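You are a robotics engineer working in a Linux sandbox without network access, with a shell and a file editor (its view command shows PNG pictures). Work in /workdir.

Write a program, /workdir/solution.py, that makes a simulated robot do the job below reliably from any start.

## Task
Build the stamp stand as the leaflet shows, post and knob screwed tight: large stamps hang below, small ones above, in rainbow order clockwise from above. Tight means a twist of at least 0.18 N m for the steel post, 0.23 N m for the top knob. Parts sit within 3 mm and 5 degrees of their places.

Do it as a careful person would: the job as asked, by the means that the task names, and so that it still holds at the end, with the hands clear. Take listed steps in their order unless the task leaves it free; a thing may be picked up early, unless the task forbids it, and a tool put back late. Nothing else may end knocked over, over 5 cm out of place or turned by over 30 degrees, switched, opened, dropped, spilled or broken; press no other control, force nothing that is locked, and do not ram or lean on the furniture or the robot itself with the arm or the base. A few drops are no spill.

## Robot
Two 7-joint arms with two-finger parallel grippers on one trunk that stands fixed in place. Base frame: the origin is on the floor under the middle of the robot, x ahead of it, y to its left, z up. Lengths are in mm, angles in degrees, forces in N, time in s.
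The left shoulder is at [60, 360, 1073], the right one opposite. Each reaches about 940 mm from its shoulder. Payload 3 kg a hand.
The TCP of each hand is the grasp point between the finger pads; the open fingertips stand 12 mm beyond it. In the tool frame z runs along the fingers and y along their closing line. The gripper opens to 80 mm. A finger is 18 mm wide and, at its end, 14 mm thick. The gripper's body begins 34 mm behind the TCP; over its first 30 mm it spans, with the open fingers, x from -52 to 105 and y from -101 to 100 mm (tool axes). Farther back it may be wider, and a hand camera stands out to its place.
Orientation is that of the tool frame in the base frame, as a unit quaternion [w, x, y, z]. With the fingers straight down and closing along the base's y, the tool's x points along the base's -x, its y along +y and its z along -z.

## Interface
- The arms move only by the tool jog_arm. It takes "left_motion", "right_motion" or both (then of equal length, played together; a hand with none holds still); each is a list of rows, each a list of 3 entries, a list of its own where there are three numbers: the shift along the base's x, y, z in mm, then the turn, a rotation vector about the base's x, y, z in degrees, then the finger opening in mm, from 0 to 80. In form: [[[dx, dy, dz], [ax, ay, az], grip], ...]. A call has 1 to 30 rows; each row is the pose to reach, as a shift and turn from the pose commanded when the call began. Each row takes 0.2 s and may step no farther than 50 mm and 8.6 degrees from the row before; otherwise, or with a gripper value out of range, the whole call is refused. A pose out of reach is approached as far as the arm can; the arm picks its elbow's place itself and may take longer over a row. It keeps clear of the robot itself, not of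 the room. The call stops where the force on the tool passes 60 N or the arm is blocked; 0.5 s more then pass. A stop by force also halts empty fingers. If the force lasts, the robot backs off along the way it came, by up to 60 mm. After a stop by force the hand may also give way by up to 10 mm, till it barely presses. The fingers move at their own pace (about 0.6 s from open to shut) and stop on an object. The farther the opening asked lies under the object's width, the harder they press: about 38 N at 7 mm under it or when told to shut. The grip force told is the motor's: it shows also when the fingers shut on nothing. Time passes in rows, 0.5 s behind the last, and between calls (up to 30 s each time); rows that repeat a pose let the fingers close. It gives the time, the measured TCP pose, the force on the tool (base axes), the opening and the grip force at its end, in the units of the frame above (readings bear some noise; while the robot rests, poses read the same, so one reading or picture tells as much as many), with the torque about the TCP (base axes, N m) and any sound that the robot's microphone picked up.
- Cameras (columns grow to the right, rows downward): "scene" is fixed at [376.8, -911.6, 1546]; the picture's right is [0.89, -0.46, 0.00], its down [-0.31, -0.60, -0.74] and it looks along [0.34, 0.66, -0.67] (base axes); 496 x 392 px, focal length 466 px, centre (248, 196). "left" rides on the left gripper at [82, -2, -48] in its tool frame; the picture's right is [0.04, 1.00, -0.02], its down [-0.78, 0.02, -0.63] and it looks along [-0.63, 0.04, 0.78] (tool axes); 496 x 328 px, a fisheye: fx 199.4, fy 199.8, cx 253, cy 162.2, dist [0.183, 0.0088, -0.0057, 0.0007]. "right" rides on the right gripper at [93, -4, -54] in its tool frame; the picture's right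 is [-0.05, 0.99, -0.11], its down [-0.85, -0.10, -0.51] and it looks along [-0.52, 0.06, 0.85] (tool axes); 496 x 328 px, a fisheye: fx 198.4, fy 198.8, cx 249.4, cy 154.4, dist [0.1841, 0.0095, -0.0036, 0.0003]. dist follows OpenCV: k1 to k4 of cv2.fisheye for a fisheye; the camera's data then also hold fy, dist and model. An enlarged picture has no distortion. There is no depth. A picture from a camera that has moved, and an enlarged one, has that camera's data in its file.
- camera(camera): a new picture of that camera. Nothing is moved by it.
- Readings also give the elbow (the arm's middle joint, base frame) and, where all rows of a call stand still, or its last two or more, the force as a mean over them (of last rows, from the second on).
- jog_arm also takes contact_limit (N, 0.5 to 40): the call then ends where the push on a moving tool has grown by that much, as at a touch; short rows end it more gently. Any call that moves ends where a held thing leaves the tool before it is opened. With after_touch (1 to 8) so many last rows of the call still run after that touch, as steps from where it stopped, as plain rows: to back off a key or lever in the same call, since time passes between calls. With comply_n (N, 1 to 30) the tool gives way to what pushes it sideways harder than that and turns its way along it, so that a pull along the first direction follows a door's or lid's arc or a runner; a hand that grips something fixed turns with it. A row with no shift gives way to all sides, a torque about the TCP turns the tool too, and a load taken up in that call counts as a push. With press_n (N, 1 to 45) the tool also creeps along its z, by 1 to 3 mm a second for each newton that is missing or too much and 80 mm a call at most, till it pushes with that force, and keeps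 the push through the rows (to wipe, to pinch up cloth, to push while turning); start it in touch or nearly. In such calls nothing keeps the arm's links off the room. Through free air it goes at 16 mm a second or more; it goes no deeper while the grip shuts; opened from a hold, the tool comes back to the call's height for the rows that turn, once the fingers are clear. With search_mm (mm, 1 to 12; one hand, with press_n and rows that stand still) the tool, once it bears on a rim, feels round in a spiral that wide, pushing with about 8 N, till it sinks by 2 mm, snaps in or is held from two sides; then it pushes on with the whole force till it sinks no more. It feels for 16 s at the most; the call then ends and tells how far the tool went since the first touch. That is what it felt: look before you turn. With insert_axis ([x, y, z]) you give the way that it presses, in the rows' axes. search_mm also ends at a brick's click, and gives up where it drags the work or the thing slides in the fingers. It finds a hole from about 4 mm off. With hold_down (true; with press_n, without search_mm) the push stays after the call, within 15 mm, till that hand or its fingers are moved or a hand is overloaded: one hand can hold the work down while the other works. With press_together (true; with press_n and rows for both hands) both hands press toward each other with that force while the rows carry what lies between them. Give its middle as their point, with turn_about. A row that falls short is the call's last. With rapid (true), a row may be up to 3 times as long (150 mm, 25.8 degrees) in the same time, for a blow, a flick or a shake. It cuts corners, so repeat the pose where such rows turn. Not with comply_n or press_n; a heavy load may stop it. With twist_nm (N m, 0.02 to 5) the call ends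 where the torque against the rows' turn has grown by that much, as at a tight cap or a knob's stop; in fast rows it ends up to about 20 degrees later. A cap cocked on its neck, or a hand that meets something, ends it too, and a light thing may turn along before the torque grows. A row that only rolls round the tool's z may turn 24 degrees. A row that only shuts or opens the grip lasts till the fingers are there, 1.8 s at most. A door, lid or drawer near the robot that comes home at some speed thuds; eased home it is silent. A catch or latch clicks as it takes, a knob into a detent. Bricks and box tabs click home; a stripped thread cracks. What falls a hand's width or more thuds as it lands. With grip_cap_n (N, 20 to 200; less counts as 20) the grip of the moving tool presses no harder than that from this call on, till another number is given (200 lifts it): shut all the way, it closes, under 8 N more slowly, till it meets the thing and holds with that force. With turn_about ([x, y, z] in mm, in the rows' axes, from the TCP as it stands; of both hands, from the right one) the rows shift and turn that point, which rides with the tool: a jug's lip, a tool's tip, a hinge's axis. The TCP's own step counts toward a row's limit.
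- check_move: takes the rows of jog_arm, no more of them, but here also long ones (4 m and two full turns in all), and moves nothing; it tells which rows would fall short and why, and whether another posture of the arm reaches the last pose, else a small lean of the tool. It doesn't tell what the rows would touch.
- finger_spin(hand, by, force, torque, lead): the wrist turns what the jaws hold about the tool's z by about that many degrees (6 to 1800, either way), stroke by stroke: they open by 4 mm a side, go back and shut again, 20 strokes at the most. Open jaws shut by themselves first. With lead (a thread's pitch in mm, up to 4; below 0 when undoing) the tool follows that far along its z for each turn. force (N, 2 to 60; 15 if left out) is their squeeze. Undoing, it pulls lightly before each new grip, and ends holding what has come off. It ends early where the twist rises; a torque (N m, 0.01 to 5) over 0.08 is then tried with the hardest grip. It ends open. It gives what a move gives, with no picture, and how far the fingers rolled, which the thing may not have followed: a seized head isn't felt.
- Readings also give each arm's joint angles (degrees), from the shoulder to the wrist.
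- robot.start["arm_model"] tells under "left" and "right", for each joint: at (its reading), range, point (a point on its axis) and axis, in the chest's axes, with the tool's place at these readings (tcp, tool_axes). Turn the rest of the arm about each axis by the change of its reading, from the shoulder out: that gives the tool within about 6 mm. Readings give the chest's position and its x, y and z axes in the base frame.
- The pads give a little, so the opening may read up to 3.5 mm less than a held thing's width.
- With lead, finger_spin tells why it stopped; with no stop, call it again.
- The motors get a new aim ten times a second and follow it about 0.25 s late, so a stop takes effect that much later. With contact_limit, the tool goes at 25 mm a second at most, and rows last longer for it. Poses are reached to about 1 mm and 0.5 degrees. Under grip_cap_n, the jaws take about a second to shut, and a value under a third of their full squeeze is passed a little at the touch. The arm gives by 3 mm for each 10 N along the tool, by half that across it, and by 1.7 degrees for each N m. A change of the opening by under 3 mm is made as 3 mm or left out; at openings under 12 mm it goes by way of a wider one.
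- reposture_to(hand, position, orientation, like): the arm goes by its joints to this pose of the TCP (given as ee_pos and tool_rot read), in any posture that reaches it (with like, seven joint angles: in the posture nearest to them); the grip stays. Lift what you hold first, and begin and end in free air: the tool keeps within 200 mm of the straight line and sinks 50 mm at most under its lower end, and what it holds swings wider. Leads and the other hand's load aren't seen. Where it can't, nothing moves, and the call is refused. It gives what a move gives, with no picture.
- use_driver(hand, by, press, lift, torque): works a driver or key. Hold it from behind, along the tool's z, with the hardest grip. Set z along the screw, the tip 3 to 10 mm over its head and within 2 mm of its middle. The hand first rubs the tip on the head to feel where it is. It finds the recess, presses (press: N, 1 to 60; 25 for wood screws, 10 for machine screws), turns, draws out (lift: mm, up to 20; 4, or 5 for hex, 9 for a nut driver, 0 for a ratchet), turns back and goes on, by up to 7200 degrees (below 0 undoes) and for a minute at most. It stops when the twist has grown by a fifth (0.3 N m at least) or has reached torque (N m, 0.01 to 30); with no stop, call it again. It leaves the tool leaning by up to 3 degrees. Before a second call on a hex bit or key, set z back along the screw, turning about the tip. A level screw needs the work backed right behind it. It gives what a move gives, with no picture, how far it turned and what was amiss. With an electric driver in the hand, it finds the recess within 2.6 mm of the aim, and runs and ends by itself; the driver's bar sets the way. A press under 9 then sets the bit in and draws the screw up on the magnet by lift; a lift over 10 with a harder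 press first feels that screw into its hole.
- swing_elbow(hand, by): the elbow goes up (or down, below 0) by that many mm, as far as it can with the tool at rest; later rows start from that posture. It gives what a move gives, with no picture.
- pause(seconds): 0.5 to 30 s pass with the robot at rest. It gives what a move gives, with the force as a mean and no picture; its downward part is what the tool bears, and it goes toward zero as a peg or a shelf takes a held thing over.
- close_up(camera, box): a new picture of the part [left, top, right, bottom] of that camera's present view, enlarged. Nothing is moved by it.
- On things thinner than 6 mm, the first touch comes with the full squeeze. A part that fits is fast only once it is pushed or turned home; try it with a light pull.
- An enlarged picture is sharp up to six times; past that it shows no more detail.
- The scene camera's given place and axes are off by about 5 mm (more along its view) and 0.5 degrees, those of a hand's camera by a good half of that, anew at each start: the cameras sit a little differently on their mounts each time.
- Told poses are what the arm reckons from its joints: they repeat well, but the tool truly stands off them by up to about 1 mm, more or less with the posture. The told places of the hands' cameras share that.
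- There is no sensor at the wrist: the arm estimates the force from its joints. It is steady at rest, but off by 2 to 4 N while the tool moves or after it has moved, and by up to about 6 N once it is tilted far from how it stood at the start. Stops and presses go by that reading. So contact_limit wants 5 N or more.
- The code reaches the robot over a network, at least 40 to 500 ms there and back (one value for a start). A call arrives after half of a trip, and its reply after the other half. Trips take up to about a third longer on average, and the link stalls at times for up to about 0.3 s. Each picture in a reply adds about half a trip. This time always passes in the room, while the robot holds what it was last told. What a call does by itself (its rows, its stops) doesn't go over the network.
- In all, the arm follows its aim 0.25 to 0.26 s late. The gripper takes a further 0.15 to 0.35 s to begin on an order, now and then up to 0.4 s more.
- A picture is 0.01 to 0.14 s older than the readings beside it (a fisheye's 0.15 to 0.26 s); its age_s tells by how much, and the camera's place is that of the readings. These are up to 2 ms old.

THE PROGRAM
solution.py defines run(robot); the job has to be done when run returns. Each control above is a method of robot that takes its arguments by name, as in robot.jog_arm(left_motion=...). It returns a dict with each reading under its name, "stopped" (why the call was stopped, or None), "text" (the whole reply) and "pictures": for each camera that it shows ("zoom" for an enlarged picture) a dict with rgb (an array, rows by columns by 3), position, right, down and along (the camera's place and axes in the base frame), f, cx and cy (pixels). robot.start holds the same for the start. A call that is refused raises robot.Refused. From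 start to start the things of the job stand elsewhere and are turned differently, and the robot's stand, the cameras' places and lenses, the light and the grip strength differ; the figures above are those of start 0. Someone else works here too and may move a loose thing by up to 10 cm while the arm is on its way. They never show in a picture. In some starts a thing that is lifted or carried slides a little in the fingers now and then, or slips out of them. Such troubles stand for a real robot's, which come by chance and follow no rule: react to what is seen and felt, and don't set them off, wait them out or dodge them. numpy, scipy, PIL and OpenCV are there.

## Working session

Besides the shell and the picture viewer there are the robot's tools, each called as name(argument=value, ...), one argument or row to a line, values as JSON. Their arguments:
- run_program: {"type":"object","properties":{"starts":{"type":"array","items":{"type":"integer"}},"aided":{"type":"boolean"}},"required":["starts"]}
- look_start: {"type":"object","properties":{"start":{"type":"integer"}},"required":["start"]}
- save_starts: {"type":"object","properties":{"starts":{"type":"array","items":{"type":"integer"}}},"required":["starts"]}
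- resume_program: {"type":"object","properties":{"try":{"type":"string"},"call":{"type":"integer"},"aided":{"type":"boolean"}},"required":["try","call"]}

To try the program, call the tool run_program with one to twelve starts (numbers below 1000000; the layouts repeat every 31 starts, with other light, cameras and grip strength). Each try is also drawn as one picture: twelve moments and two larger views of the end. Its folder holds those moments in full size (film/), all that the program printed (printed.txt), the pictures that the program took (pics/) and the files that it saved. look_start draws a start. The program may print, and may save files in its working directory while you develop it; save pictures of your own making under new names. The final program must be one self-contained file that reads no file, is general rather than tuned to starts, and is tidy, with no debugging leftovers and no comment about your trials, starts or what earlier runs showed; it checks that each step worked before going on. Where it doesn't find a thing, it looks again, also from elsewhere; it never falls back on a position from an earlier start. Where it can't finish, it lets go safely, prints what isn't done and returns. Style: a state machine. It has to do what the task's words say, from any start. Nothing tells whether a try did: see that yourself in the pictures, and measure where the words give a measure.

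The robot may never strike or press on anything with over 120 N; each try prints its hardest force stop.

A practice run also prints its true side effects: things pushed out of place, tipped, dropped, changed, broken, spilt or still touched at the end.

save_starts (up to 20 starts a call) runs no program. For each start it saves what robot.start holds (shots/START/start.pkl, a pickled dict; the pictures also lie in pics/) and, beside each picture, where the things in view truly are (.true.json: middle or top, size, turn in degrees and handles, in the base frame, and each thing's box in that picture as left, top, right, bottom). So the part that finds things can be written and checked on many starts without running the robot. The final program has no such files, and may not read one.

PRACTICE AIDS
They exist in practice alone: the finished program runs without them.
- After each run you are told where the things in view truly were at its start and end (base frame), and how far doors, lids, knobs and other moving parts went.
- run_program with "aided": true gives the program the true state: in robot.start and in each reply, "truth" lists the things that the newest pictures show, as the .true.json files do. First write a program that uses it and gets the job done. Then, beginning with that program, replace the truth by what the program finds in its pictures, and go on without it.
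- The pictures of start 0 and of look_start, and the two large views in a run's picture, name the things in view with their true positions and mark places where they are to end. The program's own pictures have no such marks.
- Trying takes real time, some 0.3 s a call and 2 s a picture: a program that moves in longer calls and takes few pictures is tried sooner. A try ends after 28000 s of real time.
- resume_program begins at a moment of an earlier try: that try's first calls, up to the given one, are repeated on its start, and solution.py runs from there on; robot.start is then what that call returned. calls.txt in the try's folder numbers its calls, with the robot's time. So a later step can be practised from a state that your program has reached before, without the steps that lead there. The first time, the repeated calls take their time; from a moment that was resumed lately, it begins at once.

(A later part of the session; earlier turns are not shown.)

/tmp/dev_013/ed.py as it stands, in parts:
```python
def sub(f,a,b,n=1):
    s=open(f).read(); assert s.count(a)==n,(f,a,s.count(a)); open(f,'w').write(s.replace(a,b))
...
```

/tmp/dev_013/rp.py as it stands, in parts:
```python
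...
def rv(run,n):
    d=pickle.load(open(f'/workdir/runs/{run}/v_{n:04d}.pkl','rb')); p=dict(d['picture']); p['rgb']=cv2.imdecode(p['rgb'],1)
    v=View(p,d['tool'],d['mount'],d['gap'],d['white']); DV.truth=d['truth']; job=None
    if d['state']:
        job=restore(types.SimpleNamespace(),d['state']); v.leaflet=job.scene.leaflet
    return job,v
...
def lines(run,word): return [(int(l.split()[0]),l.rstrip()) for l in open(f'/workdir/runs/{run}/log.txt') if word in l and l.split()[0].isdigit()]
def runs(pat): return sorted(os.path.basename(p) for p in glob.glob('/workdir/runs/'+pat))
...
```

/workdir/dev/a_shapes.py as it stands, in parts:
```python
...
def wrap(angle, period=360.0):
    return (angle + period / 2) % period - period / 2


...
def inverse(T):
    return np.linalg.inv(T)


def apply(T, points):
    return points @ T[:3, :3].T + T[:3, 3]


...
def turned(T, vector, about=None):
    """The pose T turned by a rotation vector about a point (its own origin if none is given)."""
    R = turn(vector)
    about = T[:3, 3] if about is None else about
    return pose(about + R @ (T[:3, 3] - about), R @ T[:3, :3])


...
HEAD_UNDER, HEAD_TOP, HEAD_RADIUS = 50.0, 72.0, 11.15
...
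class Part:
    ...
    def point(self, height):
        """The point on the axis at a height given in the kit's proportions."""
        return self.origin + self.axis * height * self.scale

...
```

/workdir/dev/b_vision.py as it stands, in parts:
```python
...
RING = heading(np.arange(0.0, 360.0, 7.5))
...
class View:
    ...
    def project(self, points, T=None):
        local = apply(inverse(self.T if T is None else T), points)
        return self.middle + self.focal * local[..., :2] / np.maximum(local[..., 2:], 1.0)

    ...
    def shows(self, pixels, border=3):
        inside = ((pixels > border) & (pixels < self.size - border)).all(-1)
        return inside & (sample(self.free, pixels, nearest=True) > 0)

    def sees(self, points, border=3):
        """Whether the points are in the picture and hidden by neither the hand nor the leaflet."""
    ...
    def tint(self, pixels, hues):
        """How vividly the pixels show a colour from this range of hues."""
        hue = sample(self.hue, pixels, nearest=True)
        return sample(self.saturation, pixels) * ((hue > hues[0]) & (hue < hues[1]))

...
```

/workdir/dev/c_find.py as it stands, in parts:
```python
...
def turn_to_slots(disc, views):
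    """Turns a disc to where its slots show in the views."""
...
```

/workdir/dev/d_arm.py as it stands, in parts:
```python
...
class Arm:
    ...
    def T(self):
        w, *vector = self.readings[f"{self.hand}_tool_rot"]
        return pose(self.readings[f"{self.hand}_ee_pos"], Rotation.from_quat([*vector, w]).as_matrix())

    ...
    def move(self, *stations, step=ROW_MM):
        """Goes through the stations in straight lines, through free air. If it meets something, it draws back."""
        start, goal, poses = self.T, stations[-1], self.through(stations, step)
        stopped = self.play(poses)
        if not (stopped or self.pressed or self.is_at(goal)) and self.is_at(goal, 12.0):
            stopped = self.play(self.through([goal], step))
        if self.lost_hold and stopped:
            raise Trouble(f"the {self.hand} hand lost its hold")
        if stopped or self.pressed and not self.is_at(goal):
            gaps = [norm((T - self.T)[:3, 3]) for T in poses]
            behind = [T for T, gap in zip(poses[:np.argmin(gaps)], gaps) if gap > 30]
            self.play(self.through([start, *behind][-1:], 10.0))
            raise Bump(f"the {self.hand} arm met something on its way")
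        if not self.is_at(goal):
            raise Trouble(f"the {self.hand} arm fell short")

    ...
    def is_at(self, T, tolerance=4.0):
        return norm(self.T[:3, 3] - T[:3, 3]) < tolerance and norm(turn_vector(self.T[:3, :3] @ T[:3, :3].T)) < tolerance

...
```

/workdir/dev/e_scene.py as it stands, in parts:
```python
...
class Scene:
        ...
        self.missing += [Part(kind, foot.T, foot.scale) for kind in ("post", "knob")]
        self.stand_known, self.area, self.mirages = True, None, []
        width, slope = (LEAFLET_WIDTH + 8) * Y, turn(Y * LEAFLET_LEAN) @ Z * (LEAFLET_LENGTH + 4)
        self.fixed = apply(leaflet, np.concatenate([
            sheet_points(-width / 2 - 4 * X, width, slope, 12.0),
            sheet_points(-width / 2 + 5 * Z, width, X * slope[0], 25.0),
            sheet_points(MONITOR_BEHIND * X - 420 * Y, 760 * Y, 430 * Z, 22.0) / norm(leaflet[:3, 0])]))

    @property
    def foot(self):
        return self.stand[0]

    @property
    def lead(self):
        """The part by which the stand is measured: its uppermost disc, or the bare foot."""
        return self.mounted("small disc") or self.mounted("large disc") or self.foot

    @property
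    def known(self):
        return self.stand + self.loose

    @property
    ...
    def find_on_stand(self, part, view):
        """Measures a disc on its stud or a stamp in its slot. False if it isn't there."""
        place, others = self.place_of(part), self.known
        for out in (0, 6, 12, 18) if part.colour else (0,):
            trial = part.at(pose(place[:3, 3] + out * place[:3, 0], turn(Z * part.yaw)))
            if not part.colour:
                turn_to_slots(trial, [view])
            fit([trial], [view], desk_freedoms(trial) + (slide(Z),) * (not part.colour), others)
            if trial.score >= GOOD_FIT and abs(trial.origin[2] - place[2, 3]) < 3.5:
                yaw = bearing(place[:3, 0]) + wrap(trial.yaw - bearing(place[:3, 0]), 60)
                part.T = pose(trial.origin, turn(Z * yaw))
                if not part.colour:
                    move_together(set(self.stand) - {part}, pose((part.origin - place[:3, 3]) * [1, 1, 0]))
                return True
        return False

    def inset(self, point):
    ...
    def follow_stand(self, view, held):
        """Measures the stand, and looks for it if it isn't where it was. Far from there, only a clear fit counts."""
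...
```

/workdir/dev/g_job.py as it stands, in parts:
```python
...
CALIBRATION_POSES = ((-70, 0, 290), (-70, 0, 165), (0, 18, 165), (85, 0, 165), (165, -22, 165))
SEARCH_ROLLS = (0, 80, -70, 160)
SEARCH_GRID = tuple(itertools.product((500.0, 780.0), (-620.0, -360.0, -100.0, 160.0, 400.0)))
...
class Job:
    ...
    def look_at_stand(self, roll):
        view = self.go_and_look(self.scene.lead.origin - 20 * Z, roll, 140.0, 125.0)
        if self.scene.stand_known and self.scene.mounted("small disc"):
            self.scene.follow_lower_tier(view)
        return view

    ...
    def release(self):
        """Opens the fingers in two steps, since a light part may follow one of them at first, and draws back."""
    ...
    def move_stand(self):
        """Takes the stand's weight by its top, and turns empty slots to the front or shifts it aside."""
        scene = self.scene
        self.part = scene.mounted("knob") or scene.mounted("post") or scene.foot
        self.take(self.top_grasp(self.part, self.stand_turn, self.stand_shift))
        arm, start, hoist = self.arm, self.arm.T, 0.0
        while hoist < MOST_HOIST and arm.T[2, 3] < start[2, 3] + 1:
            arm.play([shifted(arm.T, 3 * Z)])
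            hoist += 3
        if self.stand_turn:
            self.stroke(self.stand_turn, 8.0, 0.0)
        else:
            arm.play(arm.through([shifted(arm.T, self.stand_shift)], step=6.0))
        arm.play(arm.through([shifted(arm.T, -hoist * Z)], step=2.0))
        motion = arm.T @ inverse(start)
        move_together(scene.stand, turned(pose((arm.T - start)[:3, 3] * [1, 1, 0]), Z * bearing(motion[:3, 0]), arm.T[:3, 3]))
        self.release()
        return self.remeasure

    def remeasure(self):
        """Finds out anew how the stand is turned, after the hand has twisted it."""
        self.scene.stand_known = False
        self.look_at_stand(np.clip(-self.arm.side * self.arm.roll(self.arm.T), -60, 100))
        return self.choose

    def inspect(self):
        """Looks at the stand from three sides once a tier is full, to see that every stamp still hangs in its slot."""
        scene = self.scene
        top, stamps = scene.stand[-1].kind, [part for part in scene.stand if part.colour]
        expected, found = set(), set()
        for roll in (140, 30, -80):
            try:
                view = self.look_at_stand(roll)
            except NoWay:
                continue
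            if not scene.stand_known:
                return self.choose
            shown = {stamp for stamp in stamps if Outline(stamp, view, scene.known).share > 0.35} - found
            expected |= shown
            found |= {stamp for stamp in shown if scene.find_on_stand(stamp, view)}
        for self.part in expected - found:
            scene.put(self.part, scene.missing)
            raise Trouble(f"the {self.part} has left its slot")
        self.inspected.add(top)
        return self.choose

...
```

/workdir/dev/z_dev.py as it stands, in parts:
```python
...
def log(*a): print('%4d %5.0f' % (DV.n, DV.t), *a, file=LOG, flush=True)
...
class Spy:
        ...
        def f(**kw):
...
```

```bash
cd /workdir/dev && cat f_plan.py
```

```text
# ---------------------------------------------------------------- planning

HAND_BOXES = (
    ((-22, -103, -60), (22, 103, -33)),
    ((-33, -103, -106), (33, 103, -55)),
    ((-54, -19, -84), (-28, 19, -43)),
    ((25, -20, -104), (80, 20, -66)),
    ((-50, -92, -160), (50, 92, -104)),
    ((-62, -62, -270), (62, 62, -160)),
)
GRASP_TILTS = {"stamp": (0, 8, 15, 22, 30, 38, 45, -15, -25, -35, -45, -55), "disc": (0, 10, 20, -12, -22, -32, -42),
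               "other": (0, 12, 24, 38, 46, 54, -15, -30, -42, -52)}
LYING_TILTS, MAKESHIFT_TILTS, MAKESHIFT_SKEWS = (-48, -43), (-58, -48, -35, -20, 0, 15), (0, 14, -14, 28, -28)
HOVER, LIFT, SLOT_LIFT, LINE_UP_LIFT, STUD_GAP, SPARE_OPENING = 60.0, 40.0, 12.0, 55.0, 18.0, 13.0
ELBOW_SWIVELS = (0, -65, 65)  # the arm picks its elbow's place; the first one must be clear, the others had better be
EASY_COST = 16.0
LEAST_ROOM, SURE_ROOM, AMPLE_ROOM, TRAVEL_ROOM = 2.5, 6.0, 12.0, 16.0

Grasp = collections.namedtuple("Grasp", "cost part arm tilt T width")


def fingertip_depth(tilt):
    return 12 * np.cos(np.radians(tilt)) + 9 * abs(np.sin(np.radians(tilt)))


def grasp_height(part, tilt):
    """How far above its lower end an upright part is gripped."""
    if part.colour:
        return HEAD_UNDER * part.scale + 2.5 + fingertip_depth(tilt)
    if "disc" in part.kind:
        return PLATE * part.scale + 1.8 + fingertip_depth(tilt)
    return KNOB_UNDER * part.scale + 8 if part.kind == "knob" else STUD_TOP * part.scale - 30


def hover_over(T):
    return shifted(T, -HOVER * T[:3, 2])


def lift_of(part, T):
    """The shift that lifts a part which is gripped with the tool at T."""
    return LIFT * Z if part.upright else -HOVER * T[:3, 2]


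def way_to_grip(part, T):
    return [hover_over(T), shifted(T, -T[:3, 2] * HOVER / 3), shifted(T, lift_of(part, T) * 0.8), T]


def slides_freely(part, shift, points):
    """Whether the part can be shifted past the points. Those that it already touches don't count."""
    points = points[(part.distance(points) > 3) & (norm(points - part.centre) < 250)]
    return not any((part.distance(points - share * shift) < 1).any() for share in (0.25, 0.5, 0.75, 1.0))


def cheapest(grasps):
    return sorted((grasp for grasp in grasps if np.isfinite(grasp.cost)), key=lambda grasp: grasp.cost)


class Planner:
    """Chooses grasps and ways that the arms can reach and that keep them clear of everything."""

    def __init__(self, scene, arms, least_room=LEAST_ROOM):
        self.scene, self.arms, self.least_room = scene, arms, least_room
        self.banned, self.blocked = [], None

    def room(self, arm, T, points, opening, held=None):
        """The least distance from the arm, and from what it holds (in the tool frame), to the points."""
        camera = arm.mount[:3, 3] - 11 * arm.mount[:3, 2]
        boxes = np.array([*HAND_BOXES, (camera - 19, camera + 19), *finger_boxes(min(opening, FULL_OPENING))], float)
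        middles, halves = boxes.mean(1), (boxes[:, 1] - boxes[:, 0]) / 2
        lowest = T[2, 3] + middles @ T[2, :3] - halves @ abs(T[2, :3])
        room = min(30.0, lowest[:len(HAND_BOXES) + 1].min() - self.scene.desk)
        local = (points - T[:3, 3]) @ T[:3, :3]
        local = local[(abs(local[:, 0]) < 150) & (abs(local[:, 1]) < 130)]
        near = np.asfortranarray(local[local[:, 2] < 40])
        if len(near):
            room = min(room, np.sqrt((np.maximum(abs(near.T - middles[..., None]) - halves[..., None], 0) ** 2).sum(1).min()))
        if held is not None and len(local):
            room = min(room, held.distance(local).min())
        wrist_height = T[2, 3] - WRIST_BACK * T[2, 2] - 1.3 * WRIST_ASIDE * norm(T[:2, 2])
        tall = points[points[:, 2] > wrist_height - LIMB_RADIUS - 40]
        tall = tall[norm(tall - arm.shoulder) < arm.stretch(T) + 2 * LIMB_RADIUS]
        if len(tall):
            usual, *swung = (cdist(balls, tall).min() - LIMB_RADIUS for balls in arm.forearm(T, ELBOW_SWIVELS))
            room = min(room, usual, max(min(swung), self.least_room + 0.5))
        return room

    def cost(self, arm, poses, points, opening, held=None):
        """How awkward a run through the poses is; infinite if it can't be done."""
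        last = poses[-1]
        if not all(arm.reaches(T) for T in poses) or any(
                arm is other and norm(T[:3, 3] - last[:3, 3]) < 15 and norm(turn_vector(T[:3, :3].T @ last[:3, :3])) < 16
                for other, T in self.banned):
            return np.inf
        room = np.inf
        for T in poses[::-1]:
            room = min(room, self.room(arm, T, points, opening, held))
            if room < self.least_room:
                return np.inf
        return (max(0.0, AMPLE_ROOM - room) + np.interp(arm.stretch(last), (630, EASY_STRETCH, MOST_STRETCH), (0, 4, 9))
                + 0.05 * angle_between(last[:3, 2], -Z) + 0.02 * abs(arm.roll(last)))

    def grasp(self, part, arm, tilt, T, width, points, extra=0.0):
        return Grasp(extra + self.cost(arm, way_to_grip(part, T), points, width + SPARE_OPENING), part, arm, tilt, T, width)

    def grasps(self, part):
        """The grasps with which the part can be stood upright: the best for each arm and each tilt of the tool."""
        points = self.scene.obstacles_near(part, part.origin, part in self.scene.stand[1:])
        if not part.upright:
            slant = 90 - angle_between(part.axis, Z)
            tilts = [*LYING_TILTS, *np.arange(LYING_TILTS[-1] + 7, LYING_TILTS[-1] + slant + 1, 7)]
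            return [] if part.upside_down else self.lying_grasps(part, points, GRIP_PIECE[part.kind], tilts, (0,))
        return cheapest(self.upright_grasps(part, points, 0.0))

    def upright_grasps(self, part, points, short):
        """Grasps of a standing part, with the fingers stopping `short` of its axis."""
        tilts = GRASP_TILTS.get(part.kind.split()[-1], GRASP_TILTS["other"]) if slides_freely(part, LIFT * Z, points) else ()
        lean = turn(swing(Z, part.axis))
        for tilt, arm in itertools.product(tilts, self.arms):
            point = part.origin + part.axis * grasp_height(part, tilt)
            if arm.stretch(pose(point, tool_axes(arm.azimuth(point), abs(tilt)))) < MOST_STRETCH + short:
                poses = (pose(point - np.copysign(short, tilt) * heading(yaw), lean @ tool_axes(yaw, tilt))
                         for yaw in arm.azimuth(point) + np.arange(0, 360, 12))
                yield from cheapest(self.grasp(part, arm, tilt, T, part.grip_width, points, short) for T in poses)[:1]

    def lying_grasps(self, part, points, piece, tilts, skews):
        """Grasps of one piece of a fallen part, or of its two ends, with the tool's yaw off its axis by the skews."""
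        _, radius, low, high = (None, part.height / 2, 0.0, part.height) if piece is None else part.cylinders()[piece]
        own = surface_points(part.kind) * part.scale
        around = np.concatenate([points, apply(part.T, own[(own[:, 2] < low - 1) | (own[:, 2] > high + 1)])])
        found = []
        for arm, tilt, skew, gap in itertools.product(self.arms, tilts, skews, (2.0, 7.5)):
            point = part.origin + part.axis * (low + high) / 2
            point[2] = max(point[2], self.scene.desk + gap + fingertip_depth(tilt))
            T = pose(point, tool_axes(bearing(part.axis) + skew, tilt))
            found.append(self.grasp(part, arm, tilt, T, 2 * radius, around, gap + 0.25 * abs(wrap(skew, 180)) * norm(part.axis[:2])))
        return [grasp for grasp in cheapest(found) if slides_freely(part, lift_of(part, grasp.T), points)]

    def any_grasps(self, part):
        """The grasps of the part, or else those with which it can at least be laid somewhere else."""
        grasps, points = self.grasps(part), self.scene.obstacles_near(part, part.origin, False)
        if part.upright:
            return grasps or cheapest(grasp for short in (4.0, 7.5) for grasp in self.upright_grasps(part, points, short))
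        if part.upside_down:
            steepest_first = (self.lying_grasps(part, points, GRIP_PIECE[part.kind], [tilt], range(0, 360, 15)) for tilt in MAKESHIFT_TILTS)
            return next(filter(None, steepest_first), [])
        skews = [end + skew for end in (0, 180) for skew in MAKESHIFT_SKEWS]
        ways = [(piece, skews) for piece, (material, radius, _, _) in enumerate(part.cylinders()) if material != "light" and radius < 25]
        if part.height < FULL_OPENING - 2:
            ways.append((None, (90, -90)))
        return grasps or cheapest(grasp for piece, skews in ways
                                  for grasp in self.lying_grasps(part, points, piece, MAKESHIFT_TILTS, skews))

    def is_handy(self, part):
        """Whether the part can be gripped as it lies, or where it stands when its turn has come."""
        if part.kind == "foot" or not part.upright:
            return part.upright or bool(self.grasps(part))
        later = Planner(self.scene.cleared(part), self.arms, SURE_ROOM)
        return any(later.upright_grasps(part, later.scene.obstacles_near(part, part.origin, False), 0.0))

    def way_in(self, part, place, hold, spin, on_desk=False):
        """The tool's poses that bring a held part to a place, turned by `spin` about the upright."""
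        if on_desk:
            offsets = [LIFT * Z, 0 * Z]
        elif part.colour:
            out = place[:3, 0] * (SEAT_DEPTH * part.scale + part.radius + 11)
            offsets = [out + LINE_UP_LIFT * Z, out + SLOT_LIFT * Z, SLOT_LIFT * Z, 0 * Z]
        else:
            offsets = [(self.scene.mounted(STUD_OF[part.kind]).point(STUD_TOP)[2] + STUD_GAP - place[2, 3]) * Z, 0 * Z]
        return [shifted(turned(place, Z * spin, part.at(place).centre), offset) @ inverse(hold) for offset in offsets]

    def placings(self, arm, part, hold, place, on_desk=False):
        """The cost and the spin of each way to bring a held part to a place and draw back, the best first."""
        points, options = self.scene.obstacles_near(part, place[:3, 3], not on_desk), []
        opening = (arm.gap if on_desk else part.grip_width) + SPARE_OPENING
        for spin in range(0, 360, 60 if part.kind == "small disc" and not on_desk else 12):
            way = self.way_in(part, place, hold, spin, on_desk)
            cost = self.cost(arm, way, points, opening, part.at(hold))
            if np.isfinite(cost) and np.isinf(self.cost(arm, [hover_over(way[-1])], points, opening)):
                cost = np.inf
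            if part.colour and not on_desk:
                cost += 0.02 * abs(wrap(bearing(way[-1][:3, 0]) - bearing(place[:3, 0])))
            options.append((cost, spin))
        return sorted(options)

    def best_direct(self, grasps, place):
        """The grasp with which one hand best takes a part all the way to a place, and what that costs
        on top of the part's easiest grasp."""
        best = np.inf, None
        for grasp in grasps:
            cost = grasp.cost - grasps[0].cost + 10 * (grasp.tilt != 0 and grasp.part.kind in SCREWED)
            if cost < best[0] - 2:
                cost += self.placings(grasp.arm, grasp.part, inverse(grasp.T) @ grasp.part.T, place)[0][0]
                if cost < best[0]:
                    best = cost, grasp
        return best

    def next_move(self, grasps):
        """How far to turn the stand first, if at all, and the grasp to go on with; None if there is none."""
        def options(angle):
            motion = turned(pose(), -angle * Z, self.scene.foot.origin)
            found = [self.best_direct(choice, motion @ self.scene.place_of(part)) for part, choice in grasps.items()]
            return sorted(found, key=lambda option: option[0])

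        now = options(0)
        if now[0][0] < EASY_COST or not next(iter(grasps)).colour:
            return 0, now[0][1]
        turns = {angle: options(angle) for angle in range(30, 271, 30)}
        angle = min(turns, key=lambda angle: sum(min(cost, 2.5 * EASY_COST) for cost, _ in turns[angle]))
        return (angle, turns[angle][0][1]) if turns[angle][0][0] < now[0][0] - 4 else (0, now[0][1])

    def clearing_move(self, due):
        """A grasp for moving a part to a handier place: one that is due, or else one that is in the way of those."""
        self.blocked = None
        for grasp in cheapest(grasp for part in due for grasp in self.any_grasps(part)):
            return grasp
        options, unhindered = [], Planner(self.scene.cleared(), self.arms)
        for wanted in (grasp for part in due for grasp in unhindered.any_grasps(part)[:12]):
            options.append(([other for other in self.scene.loose if other is not wanted.part and self.hinders(other, wanted)], wanted))
        for others, wanted in sorted(options, key=lambda option: len(option[0])):
            for grasp in cheapest(grasp for other in others for grasp in self.any_grasps(other)):
                self.blocked = wanted
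                return grasp
        return None

    def stand_shift(self, due):
        """A shift of the whole stand over free desk, after which one of the parts can be got at; None if there is none."""
        scene = self.scene
        points, later = scene.obstacles(scene.stand), Planner(copy.copy(scene), self.arms, SURE_ROOM)
        for length, angle in itertools.product((50, 90, 130), range(0, 360, 20)):
            shift = length * heading(angle)
            later.scene.stand = [part.at(shifted(part.T, shift)) for part in scene.stand]
            if (scene.is_desk(scene.foot.origin + shift, scene.foot.radius) and self.reaches_stand(shift)
                    and all(slides_freely(part, shift * 1.1, points) for part in scene.stand) and later.clearing_move(due)):
                return shift
        return None

    def reaches_stand(self, shift=0 * Z):
        """Whether a hand can work from straight above at the top of the stand, before and after a shift."""
        top = pose(self.scene.foot.point(2 * STUD_TOP), DOWN)
        return any(max(arm.stretch(top), arm.stretch(shifted(top, shift))) < EASY_STRETCH + 10 for arm in self.arms)

    def hinders(self, part, grasp):
        points = apply(part.T, surface_points(part.kind) * part.scale)
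        return any(self.room(grasp.arm, T, points, grasp.width + SPARE_OPENING) < SURE_ROOM for T in way_to_grip(grasp.part, grasp.T))

    def resting_places(self, arm, part, hold):
        """Free places and spins to set a held part down at, the handiest first and upright if it can be."""
        foot = self.scene.foot
        builder = min(self.arms, key=lambda other: norm(foot.origin - other.shoulder))
        for lean in (lean for lean in (0, 12, 20, 90, 97, 108, 180) if angle_between(hold[:3, 2], -Z) < lean + 65):
            spots, gaps = self.scene.free_spots(part, part.height / 2 + 22 if lean > 45 else part.radius + 12)
            far = norm((spots - builder.shoulder)[:, :2]) - (740 if part is foot else 690)
            way = norm((spots - part.centre)[:, :2])
            cramped = part.radius + 55 + lean / 2 - gaps
            near_edge = np.array([70 - self.scene.inset(spot) for spot in spots])
            rating = way + 300 * (way < 35) + [6, 4, 3] @ np.maximum([far, cramped, near_edge], 0)
            resting = part.at(pose(rotation=turn(unit(swing(hold[:3, 2], -Z)) @ hold[:3, :3] * -lean)))
            tried = []
            for spot in spots[np.argsort(rating)]:
                if len(tried) < 60 and norm(spot - arm.shoulder) < 950 and all(norm(spot - other) > 30 for other in tried):
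                    tried.append(spot)
                    place = shifted(resting.T, spot - [*resting.centre[:2], resting.lowest])
                    options = self.placings(arm, part, hold, place, on_desk=True)
                    yield from ((place, spin) for cost, spin in options[:None if lean > 45 else 1] if cost < EASY_COST + 4)

    def resting_place(self, arm, part, hold):
        """The first resting place where the part will be handy and in nobody's way, or else the first of all."""
        first = None
        for place, spin in self.resting_places(arm, part, hold):
            there = part.at(self.way_in(part, place, hold, spin, on_desk=True)[-1] @ hold)
            if not (self.blocked and self.hinders(there, self.blocked)) and self.is_handy(there):
                return place, spin
            first = first or (place, spin)
        if first is None:
            raise Trouble(f"there is no place to set the {part} down")
        return first

    def route(self, arm, goal, held=None):
        """The stations of a clear way to the goal, as low over the desk as there is one; None if there is none.

        No corner is cut while the stand's place is in doubt.
        """
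        points, start = self.scene.obstacles(), arm.T

        def room_at(T):
            over_desk = np.inf if held is None else held.at(T @ held.T).lowest - self.scene.desk
            return min(over_desk, self.room(arm, T, points, max(arm.gap, arm.opening), held))

        ends = [(T, room_at(T) - 1) for T in (start, goal)]

        def lack(*stations):
            """The share of the wanted room that is missing on the way. Less is wanted near a cramped end."""
            worst = 0.0
            for T in (T for a, b in zip(stations, stations[1:]) for T in arm.way(a, b, step=15.0, ramp=1)):
                wanted = min(TRAVEL_ROOM, *(room + 0.15 * max(0.0, norm(T[:3, 3] - end[:3, 3]) - 40
                                            + 2 * norm(turn_vector(T[:3, :3].T @ end[:3, :3]))) for end, room in ends))
                worst = max(worst, (wanted - room_at(T)) / max(wanted, 1.0))
                if worst > 0.6 or not arm.reaches(T, 8.0):
                    return np.inf
            return worst

        def raised(T, height, back=0.0):
            T = shifted(T, Z * (height - T[2, 3]))
            return shifted(T, -heading(arm.azimuth(T[:3, 3])) * max(back, 1.1 * (arm.stretch(T) - EASY_STRETCH)))

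        def step_aside(T):
            steps = [T, hover_over(T)] + [shifted(T, 30 * heading(a) + 20 * Z) for a in range(0, 360, 45)]
            best = min(steps, key=lambda step: lack(T, step, raised(step, step[2, 3] + 120)))
            return [] if best is T else [best]

        best = lack(start, goal) + 0.1 * (not self.scene.stand_known), [goal]
        if best[0] == 0:
            return [goal]
        leaving, coming = [start, *step_aside(start)], [*step_aside(goal), goal]
        for rise, back in itertools.product(range(0, 330, 30), (0.0, 70.0)):
            height = max(leaving[-1][2, 3], coming[0][2, 3]) + rise
            stations = [*leaving[1:], raised(leaving[-1], height, back), raised(coming[0], height, back), *coming]
            best = min(best, (lack(start, *stations), stations), key=lambda option: round(option[0], 1))
            if best[0] < 0.05:
                break
        return best[1] if np.isfinite(best[0]) else None
```

```bash
cd /workdir/dev && cat dr.py; python3 dr.py '02[345]*' | cut -c1-200; python3 dr.py '03[278]*' | cut -c1-200
```

```text
"""dr.py RUNPAT: drops and their outcome"""
import glob,sys,os,re,pickle,numpy as np
for d in sorted(glob.glob('/workdir/runs/'+sys.argv[1])):
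    if not os.path.exists(d+'/log.txt'): continue
    L=open(d+'/log.txt').read().split('\n')
    for i,l in enumerate(L):
        if 'left the tool' in l and '!' in l[:18]:
            n=int(l.split()[0]); lost=next((x for x in L[i:i+5] if 'LOST' in x),'')
            m=re.search(r'LOST ([a-z ]+) \d.*?\[(.*?)\]',lost)
            if not m: continue
            ns=[k for k in sorted(int(f[-8:-4]) for f in glob.glob(d+'/v_*')) if k>n]
            if not ns: continue
            v=pickle.load(open(d+'/v_%04d.pkl'%ns[min(2,len(ns)-1)],'rb')); name={'post':'steel post'}.get(m[1],m[1].replace(' disc',' slotted disc')); t=v['truth'].get(name); p=np.array(m[2].split(),float)
            print(os.path.basename(d),n,m[1],'h %.0f'%(p[2]-v['state']['scene']['desk']),'at',p[:2].round(),t and 'went %.0f tilt %d'%(np.linalg.norm(p[:2]-t['centre'][:2]),t['tilt']),open(d+'/printed.txt').read()[:40].replace('\n',' '))
023_start4 587 small blue stamp h 41 at [ 576. -360.] went 1 tilt 0 The stamp stand is built. 
023_start6 548 small purple stamp h 158 at [ 581. -101.] went 125 tilt 91 The stamp stand is built. 
023_start7 457 small blue stamp h 40 at [ 551. -177.] went 0 tilt 0 The stamp stand is built. 
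023_start8 305 large orange stamp h 39 at [ 939. -387.] went 1 tilt 0 The stamp stand is built. 
024_start35 290 large orange stamp h 40 at [ 663. -466.] went 0 tilt 0 Giving up: the knob can't be gripped. No
024_start35 331 large red stamp h 40 at [ 436. -339.] went 66 tilt 96 Giving up: the knob can't be gripped. No
024_start39 350 large red stamp h 37 at [ 633. -291.] went 1 tilt 0 The stamp stand is built. 
024_start62 191 large yellow stamp h 90 at [ 660. -290.] went 60 tilt 96 The stamp stand is built. 
025_start66 252 large orange stamp h 94 at [ 642. -446.] went 193 tilt 96 The stamp stand is built. 
025_start66 477 small green stamp h 112 at [ 444. -411.] went 65 tilt 91 The stamp stand is built. 
025_start67 548 small yellow stamp h 256 at [ 695. -129.] went 144 tilt 91 The stamp stand is built. 
025_start68 211 large orange stamp h 91 at [ 901. -270.] went 47 tilt 94 Giving up: the large orange stamp can't 
025_start69 384 knob h 199 at [539. -85.] None 
032_start158 333 large purple stamp h 119 at [ 574. -240.] went 72 tilt 96 The stamp stand is built. 
032_start158 574 knob h 40 at [540.   5.] None The stamp stand is built. 
032_start158 932 small green stamp h 225 at [ 757. -429.] went 90 tilt 91 The stamp stand is built. 
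032_start158 994 small green stamp h 56 at [ 668. -501.] went 72 tilt 91 The stamp stand is built. 
032_start164 261 large red stamp h 149 at [ 680. -205.] went 136 tilt 96 The stamp stand is built. 
032_start75 478 small orange stamp h 161 at [ 579. -269.] went 166 tilt 90 The stamp stand is built. 
037_start166 499 small purple stamp h 37 at [ 599. -104.] went 1 tilt 0 The stamp stand is built. 
037_start187 232 large orange stamp h 93 at [ 681. -304.] went 177 tilt 96 The stamp stand is built. 
037_start187 666 small green stamp h 225 at [ 616. -357.] went 63 tilt 91 The stamp stand is built. 
037_start188 199 large blue stamp h 153 at [ 647. -194.] went 128 tilt 96 Not found: the small yellow stamp. Not d
037_start188 266 large orange stamp h 49 at [563. -74.] went 57 tilt 96 Not found: the small yellow stamp. Not d
037_start191 131 large disc h 40 at [602. 133.] went 1 tilt 0 The stamp stand is built. 
037_start191 309 large blue stamp h 40 at [ 652. -355.] went 3 tilt 0 The stamp stand is built. 
037_start191 684 small green stamp h 39 at [ 706. -180.] went 2 tilt 0 The stamp stand is built. 
038_start196 528 small yellow stamp h 186 at [705. 222.] went 79 tilt 91 The stamp stand is built. 
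038_start199 543 small green stamp h 152 at [ 476. -232.] went 494 tilt 90 Not found: the small green stamp. Not do
038_start200 110 large disc h 41 at [468. 134.] went 2 tilt 0 The stamp stand is built. 
```

```bash
cd /workdir/dev && cp -r /workdir/dev /workdir/dev_bak_038 && cat > p.py <<'E'
from ed import *
sub('e_scene.py','''            turn_to_slots(trial, [view])

        def colours_seen(T):
            heads = [(part.hues, apply(T @ inverse(lead.T), part.point(HEAD_TOP - 5) + RING * 7)) for part in self.stand if part.colour]
            return sum((view.sees(head) & (view.tint(view.project(head), hues) > 0.45)).mean() for hues, head in heads)

        step = max(range(-2, 4), key=lambda step: colours_seen(turned(trial.T, Z * 60 * step)) - 0.15 * np.sqrt(abs(step)))
        return turned(trial.T, Z * 60 * step)
''','''            turn_to_slots(trial, [view])
        turns = {step: turned(trial.T, Z * 60 * step) for step in range(-2, 4)}
        return turns[max(turns, key=lambda step: self.colours_seen(view, turns[step]) - 0.15 * np.sqrt(abs(step)))]

    def colours_seen(self, view, T):
        """How many of the hung stamps' heads show their colours, if the stand's leading part has the pose T."""
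        motion = T @ inverse(self.lead.T)
        heads = [(part.hues, apply(motion, part.point(HEAD_TOP - 5) + RING * 7)) for part in self.hung]
        return sum((view.sees(head) & (view.tint(view.project(head), hues) > 0.45)).mean() for hues, head in heads)
''')
sub('e_scene.py','''    @property
    def known(self):''','''    @property
    def hung(self):
        return [part for part in self.stand if part.colour]

    @property
    def known(self):''')
sub('g_job.py','''        top, stamps = scene.stand[-1].kind, [part for part in scene.stand if part.colour]
        expected, found = set(), set()
''','''        top, expected, found = scene.stand[-1].kind, set(), set()
''')
sub('g_job.py','for stamp in stamps if Outline','for stamp in scene.hung if Outline')
sub('g_job.py','''arm.T[:3, 3]))
        self.release()
        return self.remeasure
''','''arm.T[:3, 3]))
        scene.stand_known = False
        self.release()
        return self.remeasure
''')
sub('g_job.py','''        """Finds out anew how the stand is turned, after the hand has twisted it."""
        self.scene.stand_known = False
        self.look_at_stand(np.clip(-self.arm.side * self.arm.roll(self.arm.T), -60, 100))
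        return self.choose
''','''        """Finds out anew how the stand is turned, after the hand has twisted it, from a side where a hung stamp shows."""
        scene = self.scene
        for roll in (np.clip(-self.arm.side * self.arm.roll(self.arm.T), -60, 100), *INSPECTION_ROLLS):
            scene.stand_known = False
            view = self.look_at_stand(roll)
            if not (scene.stand_known and scene.hung) or scene.colours_seen(view, scene.lead.T) > 0.5:
                break
        return self.choose
''')
sub('g_job.py','for roll in (140, 30, -80):','for roll in INSPECTION_ROLLS:')
sub('g_job.py','SEARCH_ROLLS = (0, 80, -70, 160)','SEARCH_ROLLS, INSPECTION_ROLLS = (0, 80, -70, 160), (140, 30, -80)')
sub('d_arm.py','self.is_at(goal, 12.0)','self.is_at(goal, 20.0)')
E
PYTHONPATH=. python3 p.py; cat rp.py; cat mk; cat a_shapes.py | sed -n 1,140p
```

```text
"""replay of logged views"""
exec(open('/workdir/dev/vt.py').read().replace('__file__','"/workdir/dev/vt.py"'))
import types
_z=open('/workdir/dev/z_dev.py').read()
DV=types.SimpleNamespace(n=0,truth={})
exec(_z[_z.index('def plain'):_z.index('class Spy')]); exec(_z[_z.index('def tname'):_z.index('def patch')])
def rv(run,n):
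    d=pickle.load(open(f'/workdir/runs/{run}/v_{n:04d}.pkl','rb')); p=dict(d['picture']); p['rgb']=cv2.imdecode(p['rgb'],1)
    v=View(p,d['tool'],d['mount'],d['gap'],d['white']); DV.truth=d['truth']; job=None
    if d['state']:
        job=restore(types.SimpleNamespace(),d['state']); v.leaflet=job.scene.leaflet
    return job,v
def rs(run,n): return restore(types.SimpleNamespace(),pickle.load(open(f'/workdir/runs/{run}/st_{n:04d}.pkl','rb')))
def lines(run,word): return [(int(l.split()[0]),l.rstrip()) for l in open(f'/workdir/runs/{run}/log.txt') if word in l and l.split()[0].isdigit()]
def runs(pat): return sorted(os.path.basename(p) for p in glob.glob('/workdir/runs/'+pat))
def near(run,n): return max(int(f[-8:-4]) for f in glob.glob(f'/workdir/runs/{run}/v_*.pkl') if int(f[-8:-4])<=n)
#!/bin/bash
# mk [final] | mk [VAR=value ...] [resume=statefile]
cd /workdir/dev
cat a_shapes.py b_vision.py c_find.py d_arm.py e_scene.py f_plan.py g_job.py > ../solution.py
[ "$1" = final ] && exit
cat z_dev.py >> ../solution.py
for a in "$@"; do case $a in resume=*) echo "RESUME='$(base64 -w0 ../runs/${a#resume=})'";; *.py) cat $a;; *) echo "$a";; esac >> ../solution.py; done
python3 -m py_compile ../solution.py; rm -rf ../__pycache__
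"""Builds the stamp stand: large disc, post, large stamps, small disc, knob, small stamps.

The parts are found by fitting their outlines to pictures from the hand cameras. Every move is
checked against a model of the arm and of the things on the desk. A state machine goes through
the leaflet's steps and checks each one before it begins the next.

Lengths are in mm, angles in degrees, forces in N. Poses are 4 x 4 matrices in the base frame.
"""
import collections
import contextlib
import copy
import functools
import itertools

import cv2
import numpy as np
from scipy import ndimage, optimize
from scipy.spatial import cKDTree
from scipy.spatial.distance import cdist
from scipy.spatial.transform import Rotation

HANDS = ("left", "right")
RAINBOW = ("red", "orange", "yellow", "green", "blue", "purple")
WARM, GREENISH, COLD = (-50.0, 90.0), (90.0, 185.0), (185.0, 310.0)
HUE_FAMILY = dict(zip(RAINBOW, (WARM, WARM, WARM, GREENISH, COLD, COLD)))
USUAL_HUE = dict(zip(RAINBOW, (-5.0, 24.0, 50.0, 137.0, 226.0, 264.0)))
X, Y, Z = np.eye(3)


# ---------------------------------------------------------------- geometry

def norm(v):
    return np.sqrt(np.einsum("...i,...i", v, v))


def unit(v):
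    return v / np.maximum(norm(v), 1e-9)[..., None]


def wrap(angle, period=360.0):
    return (angle + period / 2) % period - period / 2


def bearing(v):
    return np.degrees(np.arctan2(v[..., 1], v[..., 0]))


def heading(angle):
    a = np.radians(angle)
    return np.stack([np.cos(a), np.sin(a), 0 * a], -1)


def angle_between(a, b):
    return np.degrees(np.arccos(np.clip((unit(a) * unit(b)).sum(-1), -1, 1)))


def turn(vector):
    return Rotation.from_rotvec(vector, degrees=True).as_matrix()


def turn_vector(matrix):
    return Rotation.from_matrix(matrix).as_rotvec(degrees=True)


def swing(a, b):
    """The smallest turn, as a rotation vector, that takes direction a to direction b."""
    return unit(np.cross(a, b) + 1e-9 * X) * angle_between(a, b)


def pose(position=(0, 0, 0), rotation=None):
    T = np.eye(4)
    T[:3, 3] = position
    if rotation is not None:
        T[:3, :3] = rotation
    return T


def inverse(T):
    return np.linalg.inv(T)


def apply(T, points):
    return points @ T[:3, :3].T + T[:3, 3]


def shifted(T, shift):
    return pose(T[:3, 3] + shift, T[:3, :3])


def turned(T, vector, about=None):
    """The pose T turned by a rotation vector about a point (its own origin if none is given)."""
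    R = turn(vector)
    about = T[:3, 3] if about is None else about
    return pose(about + R @ (T[:3, 3] - about), R @ T[:3, :3])


def sheet_points(corner, across, up, step):
    a, b = np.meshgrid(*(np.linspace(0, 1, int(norm(side) / step) + 2) for side in (across, up)))
    return corner + np.outer(a, across) + np.outer(b, up)


# ---------------------------------------------------------------- the parts
# The kit's proportions at scale 1; the scale itself is measured. A part is a stack of convex
# pieces round its z axis, each with a material and a profile of (radius, height) points.

PLATE, HUB_TOP = 4.0, 16.0
SHOULDER, STUD_TOP, STUD_RADIUS = 81.3, 110.0, 3.95
HEAD_UNDER, HEAD_TOP, HEAD_RADIUS = 50.0, 72.0, 11.15
KNOB_UNDER, KNOB_TOP, KNOB_RADIUS = 14.8, 28.9, 15.7
SEAT_DEPTH, SLOT_HALF, MOUTH_DEPTH, MOUTH_HALF = 21.6, 5.9, 6.0, 10.1
THREAD_PITCH = 1.25
BLOCK_HEIGHT, BLOCK_TOP = 12.0, sheet_points(-28 * X - 30 * Y, 106 * X, 60 * Y, 9.0)
LEAFLET_WIDTH, LEAFLET_LENGTH, LEAFLET_LEAN = 410.0, 297.0, 30.0


def cylinder(radius, low, high):
    return [(radius, low), (radius, high)]


def stamp_pieces(r):
    return [("wood", [(r - 0.8, 0.0), (r, 3.0), (r, 14.2), (r - 1.5, 16.0), (5.0, 20.0)]),
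            ("paint", cylinder(4.28, 20.0, HEAD_UNDER)),
            ("paint", [(9.7, HEAD_UNDER), (HEAD_RADIUS, 50.9), (HEAD_RADIUS, 70.3), (9.8, HEAD_TOP)])]


def disc_pieces(r):
    return [("black", cylinder(r, 0.0, PLATE)), ("black", cylinder(15.0, PLATE, HUB_TOP))]


STUD = ("steel", [(STUD_RADIUS, SHOULDER), (STUD_RADIUS, 107.0), (2.3, STUD_TOP)])
SHAPES = {
    "foot": [("black", [(67.2, 0.0), (68.0, 1.0), (68.0, 7.9), (66.0, 10.6), (14.0, 16.0)]),
             ("black", cylinder(10.9, 16.0, SHOULDER)),
             STUD],
    "post": [("steel", cylinder(12.3, 0.0, 17.6)),
             ("steel", cylinder(8.9, 17.6, 61.5)),
             ("steel", cylinder(12.3, 61.5, SHOULDER)),
             STUD],
    "knob": [("light", cylinder(10.0, 0.0, KNOB_UNDER)),
             ("black", [(KNOB_RADIUS, KNOB_UNDER), (KNOB_RADIUS, 27.0), (14.8, KNOB_TOP)])],
```

```bash
cd /workdir/dev && cat > t12.py <<'E'
exec(open('/workdir/dev/rp.py').read())
for run in runs('03[278]*'):
    L=open(f'/workdir/runs/{run}/log.txt').read().split('\n'); out=[]
    vs=sorted(int(f[-8:-4]) for f in glob.glob(f'/workdir/runs/{run}/v_*.pkl'))
    ns=[n for n,l in lines(run,' REMEASURE ')]+([288] if run=='038_start170' else [])
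    for n in ns:
        k=[v for v in vs if v>n]
        if not k: continue
        job,v=rv(run,k[0]); sc=job.scene
        if not sc.hung: continue
        sc.stand_known=False; y0=sc.lead.yaw; sc.follow_stand(v,[])
        others=sorted(sc.colours_seen(v,turned(sc.lead.T,Z*60*s)) for s in range(1,6))
        out.append('%d:%s n%d %.2f/%.2f d%.0f'%(k[0],'' if sc.stand_known else 'UNK',len(sc.hung),sc.colours_seen(v,sc.lead.T),others[-1],wrap(sc.lead.yaw-y0)))
    print(run,' | '.join(out))
E
time python3 t12.py
```

```text
032_start155 298: n5 3.67/1.62 d-0 | 464: n6 3.27/1.54 d0
032_start156 458: n6 2.73/1.88 d0
032_start157 268: n3 1.98/0.00 d-0 | 333: n5 3.42/1.00 d-0 | 468: n6 2.62/1.85 d0
032_start158 321: n5 4.02/1.77 d-0 | 455: n5 4.21/1.94 d-0 | 800: n6 2.81/1.58 d-1 | 984: n11 6.06/3.23 d0
032_start159 459: n6 2.29/0.90 d0
032_start160 357: n5 4.19/0.90 d3 | 498: n6 2.94/1.19 d0 | 632: n11 6.58/2.77 d1 | 654: n11 6.88/2.33 d0
032_start161 227: n2 1.85/0.00 d0 | 475: n6 2.35/1.79 d-4 | 510: n6 2.42/1.77 d-0 | 545: n6 2.48/1.73 d-1 | 580: n6 2.48/1.83 d-1 | 711: n11 6.67/4.33 d-0
032_start162 289: n4 2.96/1.00 d0 | 470: n6 2.81/1.31 d-0
032_start163 353: n4 2.79/1.00 d0 | 564: n6 2.77/0.98 d-0 | 694: n11 5.54/2.23 d5
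032_start164 290: n4 2.38/1.00 d3 | 484: n6 2.90/1.04 d-0 | 615: n11 7.23/2.35 d0
032_start45 319: n5 3.94/1.73 d-0 | 523: n6 3.02/1.77 d-0
032_start75 319: n5 3.46/1.00 d-0 | 466: n6 2.60/1.71 d-0
037_start165 365: n4 2.79/1.00 d0 | 562: n6 2.81/1.38 d-0 | 652: n9 5.69/2.62 d0
037_start166 319: n4 2.23/1.00 d1 | 489: n6 2.73/1.00 d0 | 637: n11 6.67/4.50 d1
037_start167 443: n6 2.69/0.90 d-5
037_start168 313: n5 3.15/1.00 d60 | 333: n5 3.00/1.00 d0 | 489: n6 3.04/2.31 d-0
037_start169 321: n5 3.21/1.81 d0 | 484: n6 3.06/1.60 d0
037_start170 
037_start186 324: n5 2.23/1.88 d0 | 514: n6 3.15/1.25 d-0
037_start187 339: n4 3.25/0.90 d0 | 587: n6 3.06/1.38 d2 | 736: n11 7.58/5.54 d-0
037_start188 229: n1 0.69/0.00 d1
037_start189 288: n4 2.17/1.00 d0 | 458: n6 2.92/2.00 d0
037_start190 526: n6 2.44/0.90 d2 | 772: n11 5.54/2.50 d8
037_start191 401: n5 3.90/1.00 d-0 | 569: n6 3.10/1.81 d0
038_start170 404: n5 1.83/1.65 d26 | 290: n3 1.75/0.00 d-179
038_start192 275: n3 2.25/1.00 d0 | 338: n5 3.19/1.96 d-0 | 487: n6 2.65/0.94 d-0 | 619: n11 7.23/4.29 d-0
038_start193 265: n3 2.50/0.94 d0 | 453: n6 2.38/1.40 d-1
038_start194 328: n4 2.56/1.00 d-0 | 517: n6 2.77/1.21 d-0 | 646: n11 6.33/2.81 d0
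038_start195 465: n6 3.12/1.90 d-1
038_start196 283: n3 1.60/0.00 d0 | 516: n6 3.15/2.23 d-0 | 628: n9 5.23/3.48 d-0 | 718: n11 5.54/2.40 d-0
038_start197 304: n4 1.96/1.00 d0 | 473: n6 3.17/2.44 d1 | 634: n11 7.06/4.48 d-0
038_start198 318: n4 3.25/1.65 d0 | 488: n6 3.17/2.31 d-26 | 619: n11 6.92/3.83 d0 | 640: n11 6.42/3.92 d-0
038_start199 312: n5 3.40/1.00 d0 | 468: n6 2.85/1.60 d-0
038_start200 348: n5 3.71/1.73 d-0 | 515: n6 2.96/1.77 d0
038_start201 274: n3 2.04/0.00 d0 | 340: n5 2.21/1.00 d0 | 503: n6 2.54/1.75 d0 | 636: n11 6.77/3.60 d0
038_start217 301: n5 2.96/1.38 d0 | 447: n6 3.13/1.54 d-0
real	0m7.803s
user	0m7.409s
sys	0m0.210s
```

```bash
cd /workdir/dev && cat b_vision.py | sed -n 1,135p
```

```text
# ---------------------------------------------------------------- pictures

RING = heading(np.arange(0.0, 360.0, 7.5))
WHITE, LOW_SIGHT = 160.0, 0.28


def box_corners(low, high):
    return np.array(list(itertools.product(*zip(low, high))), float)


def finger_boxes(gap):
    """The fingers as boxes in the tool frame."""
    for side in (-1, 1):
        for half_width, inner, outer, back, front in ((9, 0, 14.5, -8, 12), (10, 8, 21, -17, -8), (10.5, 12, 27, -34, -17)):
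            ys = sorted((side * (gap / 2 + inner), side * (gap / 2 + outer)))
            yield (-half_width, ys[0], back), (half_width, ys[1], front)


def camera_pose(picture):
    axes = np.column_stack([picture["right"], picture["down"], picture["along"]])
    return pose(picture["position"], Rotation.from_matrix(axes).as_matrix())


def sample(image, pixels, nearest=False):
    """The image's values at pixel positions, which may have any shape."""
    flat = (pixels.reshape(-1, 2) - 0.5).astype(np.float32)
    grid = np.pad(flat, ((0, 512 - len(flat) % 512), (0, 0))).reshape(-1, 512, 2)
    values = cv2.remap(image, grid, None, cv2.INTER_NEAREST if nearest else cv2.INTER_LINEAR,
                       borderMode=cv2.BORDER_REPLICATE)
    return values.reshape((-1,) + image.shape[2:])[:len(flat)].reshape(pixels.shape[:-1] + image.shape[2:])


def white_of(picture):
    """The colour that a camera gives to the light surfaces in a picture."""
    pixels = cv2.blur(np.float32(picture["rgb"]), (5, 5))[::4, ::4].reshape(-1, 3)
    low, high = np.percentile(pixels.min(1), [85, 97])
    return np.median(pixels[(pixels.min(1) >= low) & (pixels.min(1) <= high)], 0)


class View:
    """An enlarged picture from a hand camera. `mount` is the camera's pose in the tool frame."""

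    def __init__(self, picture, tool, mount, gap, white):
        self.tool, self.mount, self.gap, self.leaflet = tool, mount, gap, None
        self.focal, self.middle = picture["f"], np.array([picture["cx"], picture["cy"]])
        self.rgb = cv2.GaussianBlur(np.float32(picture["rgb"]), (0, 0), 0.6) * np.float32(WHITE / white)
        self.size = np.array(self.rgb.shape[1::-1])
        hue, saturation, value = cv2.split(cv2.cvtColor(cv2.GaussianBlur(self.rgb, (0, 0), 0.7), cv2.COLOR_RGB2HSV))
        self.hue = wrap(hue - 130.0) + 130.0
        self.saturation = saturation * np.clip(value / 25 - 0.8, 0, 1)
        width = int(np.clip(self.focal / 9, 15, 90)) | 1
        ground = cv2.morphologyEx(cv2.medianBlur(value, 5), cv2.MORPH_CLOSE, np.ones((width, width)))
        grey = self.saturation < 0.3
        self.stuff = {
            "black": np.float32(grey & (value < 92)),
            "wood": np.float32((abs(self.hue - 34) < 18) & (self.saturation > 0.24) & (self.saturation < 0.66)),
            "steel": np.float32(grey * np.clip(5 * abs(1 - value / (ground + 1)) - 0.4, 0, 1) * np.clip(value / 40 - 1, 0.2, 1)),
        }
        self.free = self.unhidden_pixels()

    @property
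    def T(self):
        return self.tool @ self.mount

    @property
    def eye(self):
        return self.T[:3, 3]

    def project(self, points, T=None):
        local = apply(inverse(self.T if T is None else T), points)
        return self.middle + self.focal * local[..., :2] / np.maximum(local[..., 2:], 1.0)

    def rays(self, pixels):
        flat = (pixels - self.middle) / self.focal
        return np.concatenate([flat, np.ones_like(flat[..., :1])], -1) @ self.T[:3, :3].T

    def pixels_per_mm(self, point):
        return self.focal / np.maximum(apply(inverse(self.T), point)[..., 2], 1.0)

    def elevation(self, point):
        """The sine of the angle at which the camera looks down on the point."""
        return unit(self.eye - point)[2]

    def pins_down(self, point):
        """Whether the view is near or steep enough to tell how far away a thing on the desk is."""
        return norm(self.eye - point) < max(200.0, 700.0 * self.elevation(point))

    def shows(self, pixels, border=3):
        inside = ((pixels > border) & (pixels < self.size - border)).all(-1)
        return inside & (sample(self.free, pixels, nearest=True) > 0)

    def sees(self, points, border=3):
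        """Whether the points are in the picture and hidden by neither the hand nor the leaflet."""
        seen = self.shows(self.project(points), border)
        if self.leaflet is not None:
            board = inverse(self.leaflet @ pose(rotation=turn(Y * LEAFLET_LEAN)))
            eye, points = apply(board, self.eye), apply(board, points)
            crossing = eye + (points - eye) * -eye[0] / np.maximum(points[..., :1] - eye[0], 1e-6)
            seen &= (points[..., 0] < 0) | (abs(crossing[..., 1]) > LEAFLET_WIDTH / 2 + 3) | (crossing[..., 2] > LEAFLET_LENGTH + 3)
        return seen

    def tint(self, pixels, hues):
        """How vividly the pixels show a colour from this range of hues."""
        hue = sample(self.hue, pixels, nearest=True)
        return sample(self.saturation, pixels) * ((hue > hues[0]) & (hue < hues[1]))

    def likeness(self, pixels, material, hues):
        """How much the pixels look like the material, from 0 to about 1."""
        return 1.5 * self.tint(pixels, hues) if material == "paint" else sample(self.stuff[material], pixels)

    def fill(self, mask, points, value):
        hull = cv2.convexHull(np.clip(self.project(points), -5000, 5000).astype(np.int32))
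        cv2.fillConvexPoly(mask, hull, value)

    def unhidden_pixels(self):
        """The pixels that aren't taken up by the hand itself."""
        mask = np.ones(self.rgb.shape[:2], np.uint8)
        for low, high in (*finger_boxes(self.gap), ((-22, -100, -50), (22, 100, -34))):
            self.fill(mask, apply(self.tool, box_corners(np.subtract(low, 1.2), np.add(high, 1.2))), 0)
        return mask


# ---------------------------------------------------------------- outlines

def ray_entry(eye, rays, radius, low, high):
    """How far along each ray a cylinder round the z axis begins; infinite for a miss."""
    a = np.maximum((rays[:, :2] ** 2).sum(1), 1e-12)
    b = rays[:, :2] @ eye[:2]
    square = b * b - a * (eye[:2] @ eye[:2] - radius ** 2)
    root = np.sqrt(np.maximum(square, 0))
    ends = (np.array([[low], [high]]) - eye[2]) / np.where(abs(rays[:, 2]) < 1e-9, 1e-9, rays[:, 2])
    entry, leave = np.maximum((-b - root) / a, ends.min(0)), np.minimum((-b + root) / a, ends.max(0))
    return np.where((square > 0) & (entry < leave) & (leave > 0), entry, np.inf)
```

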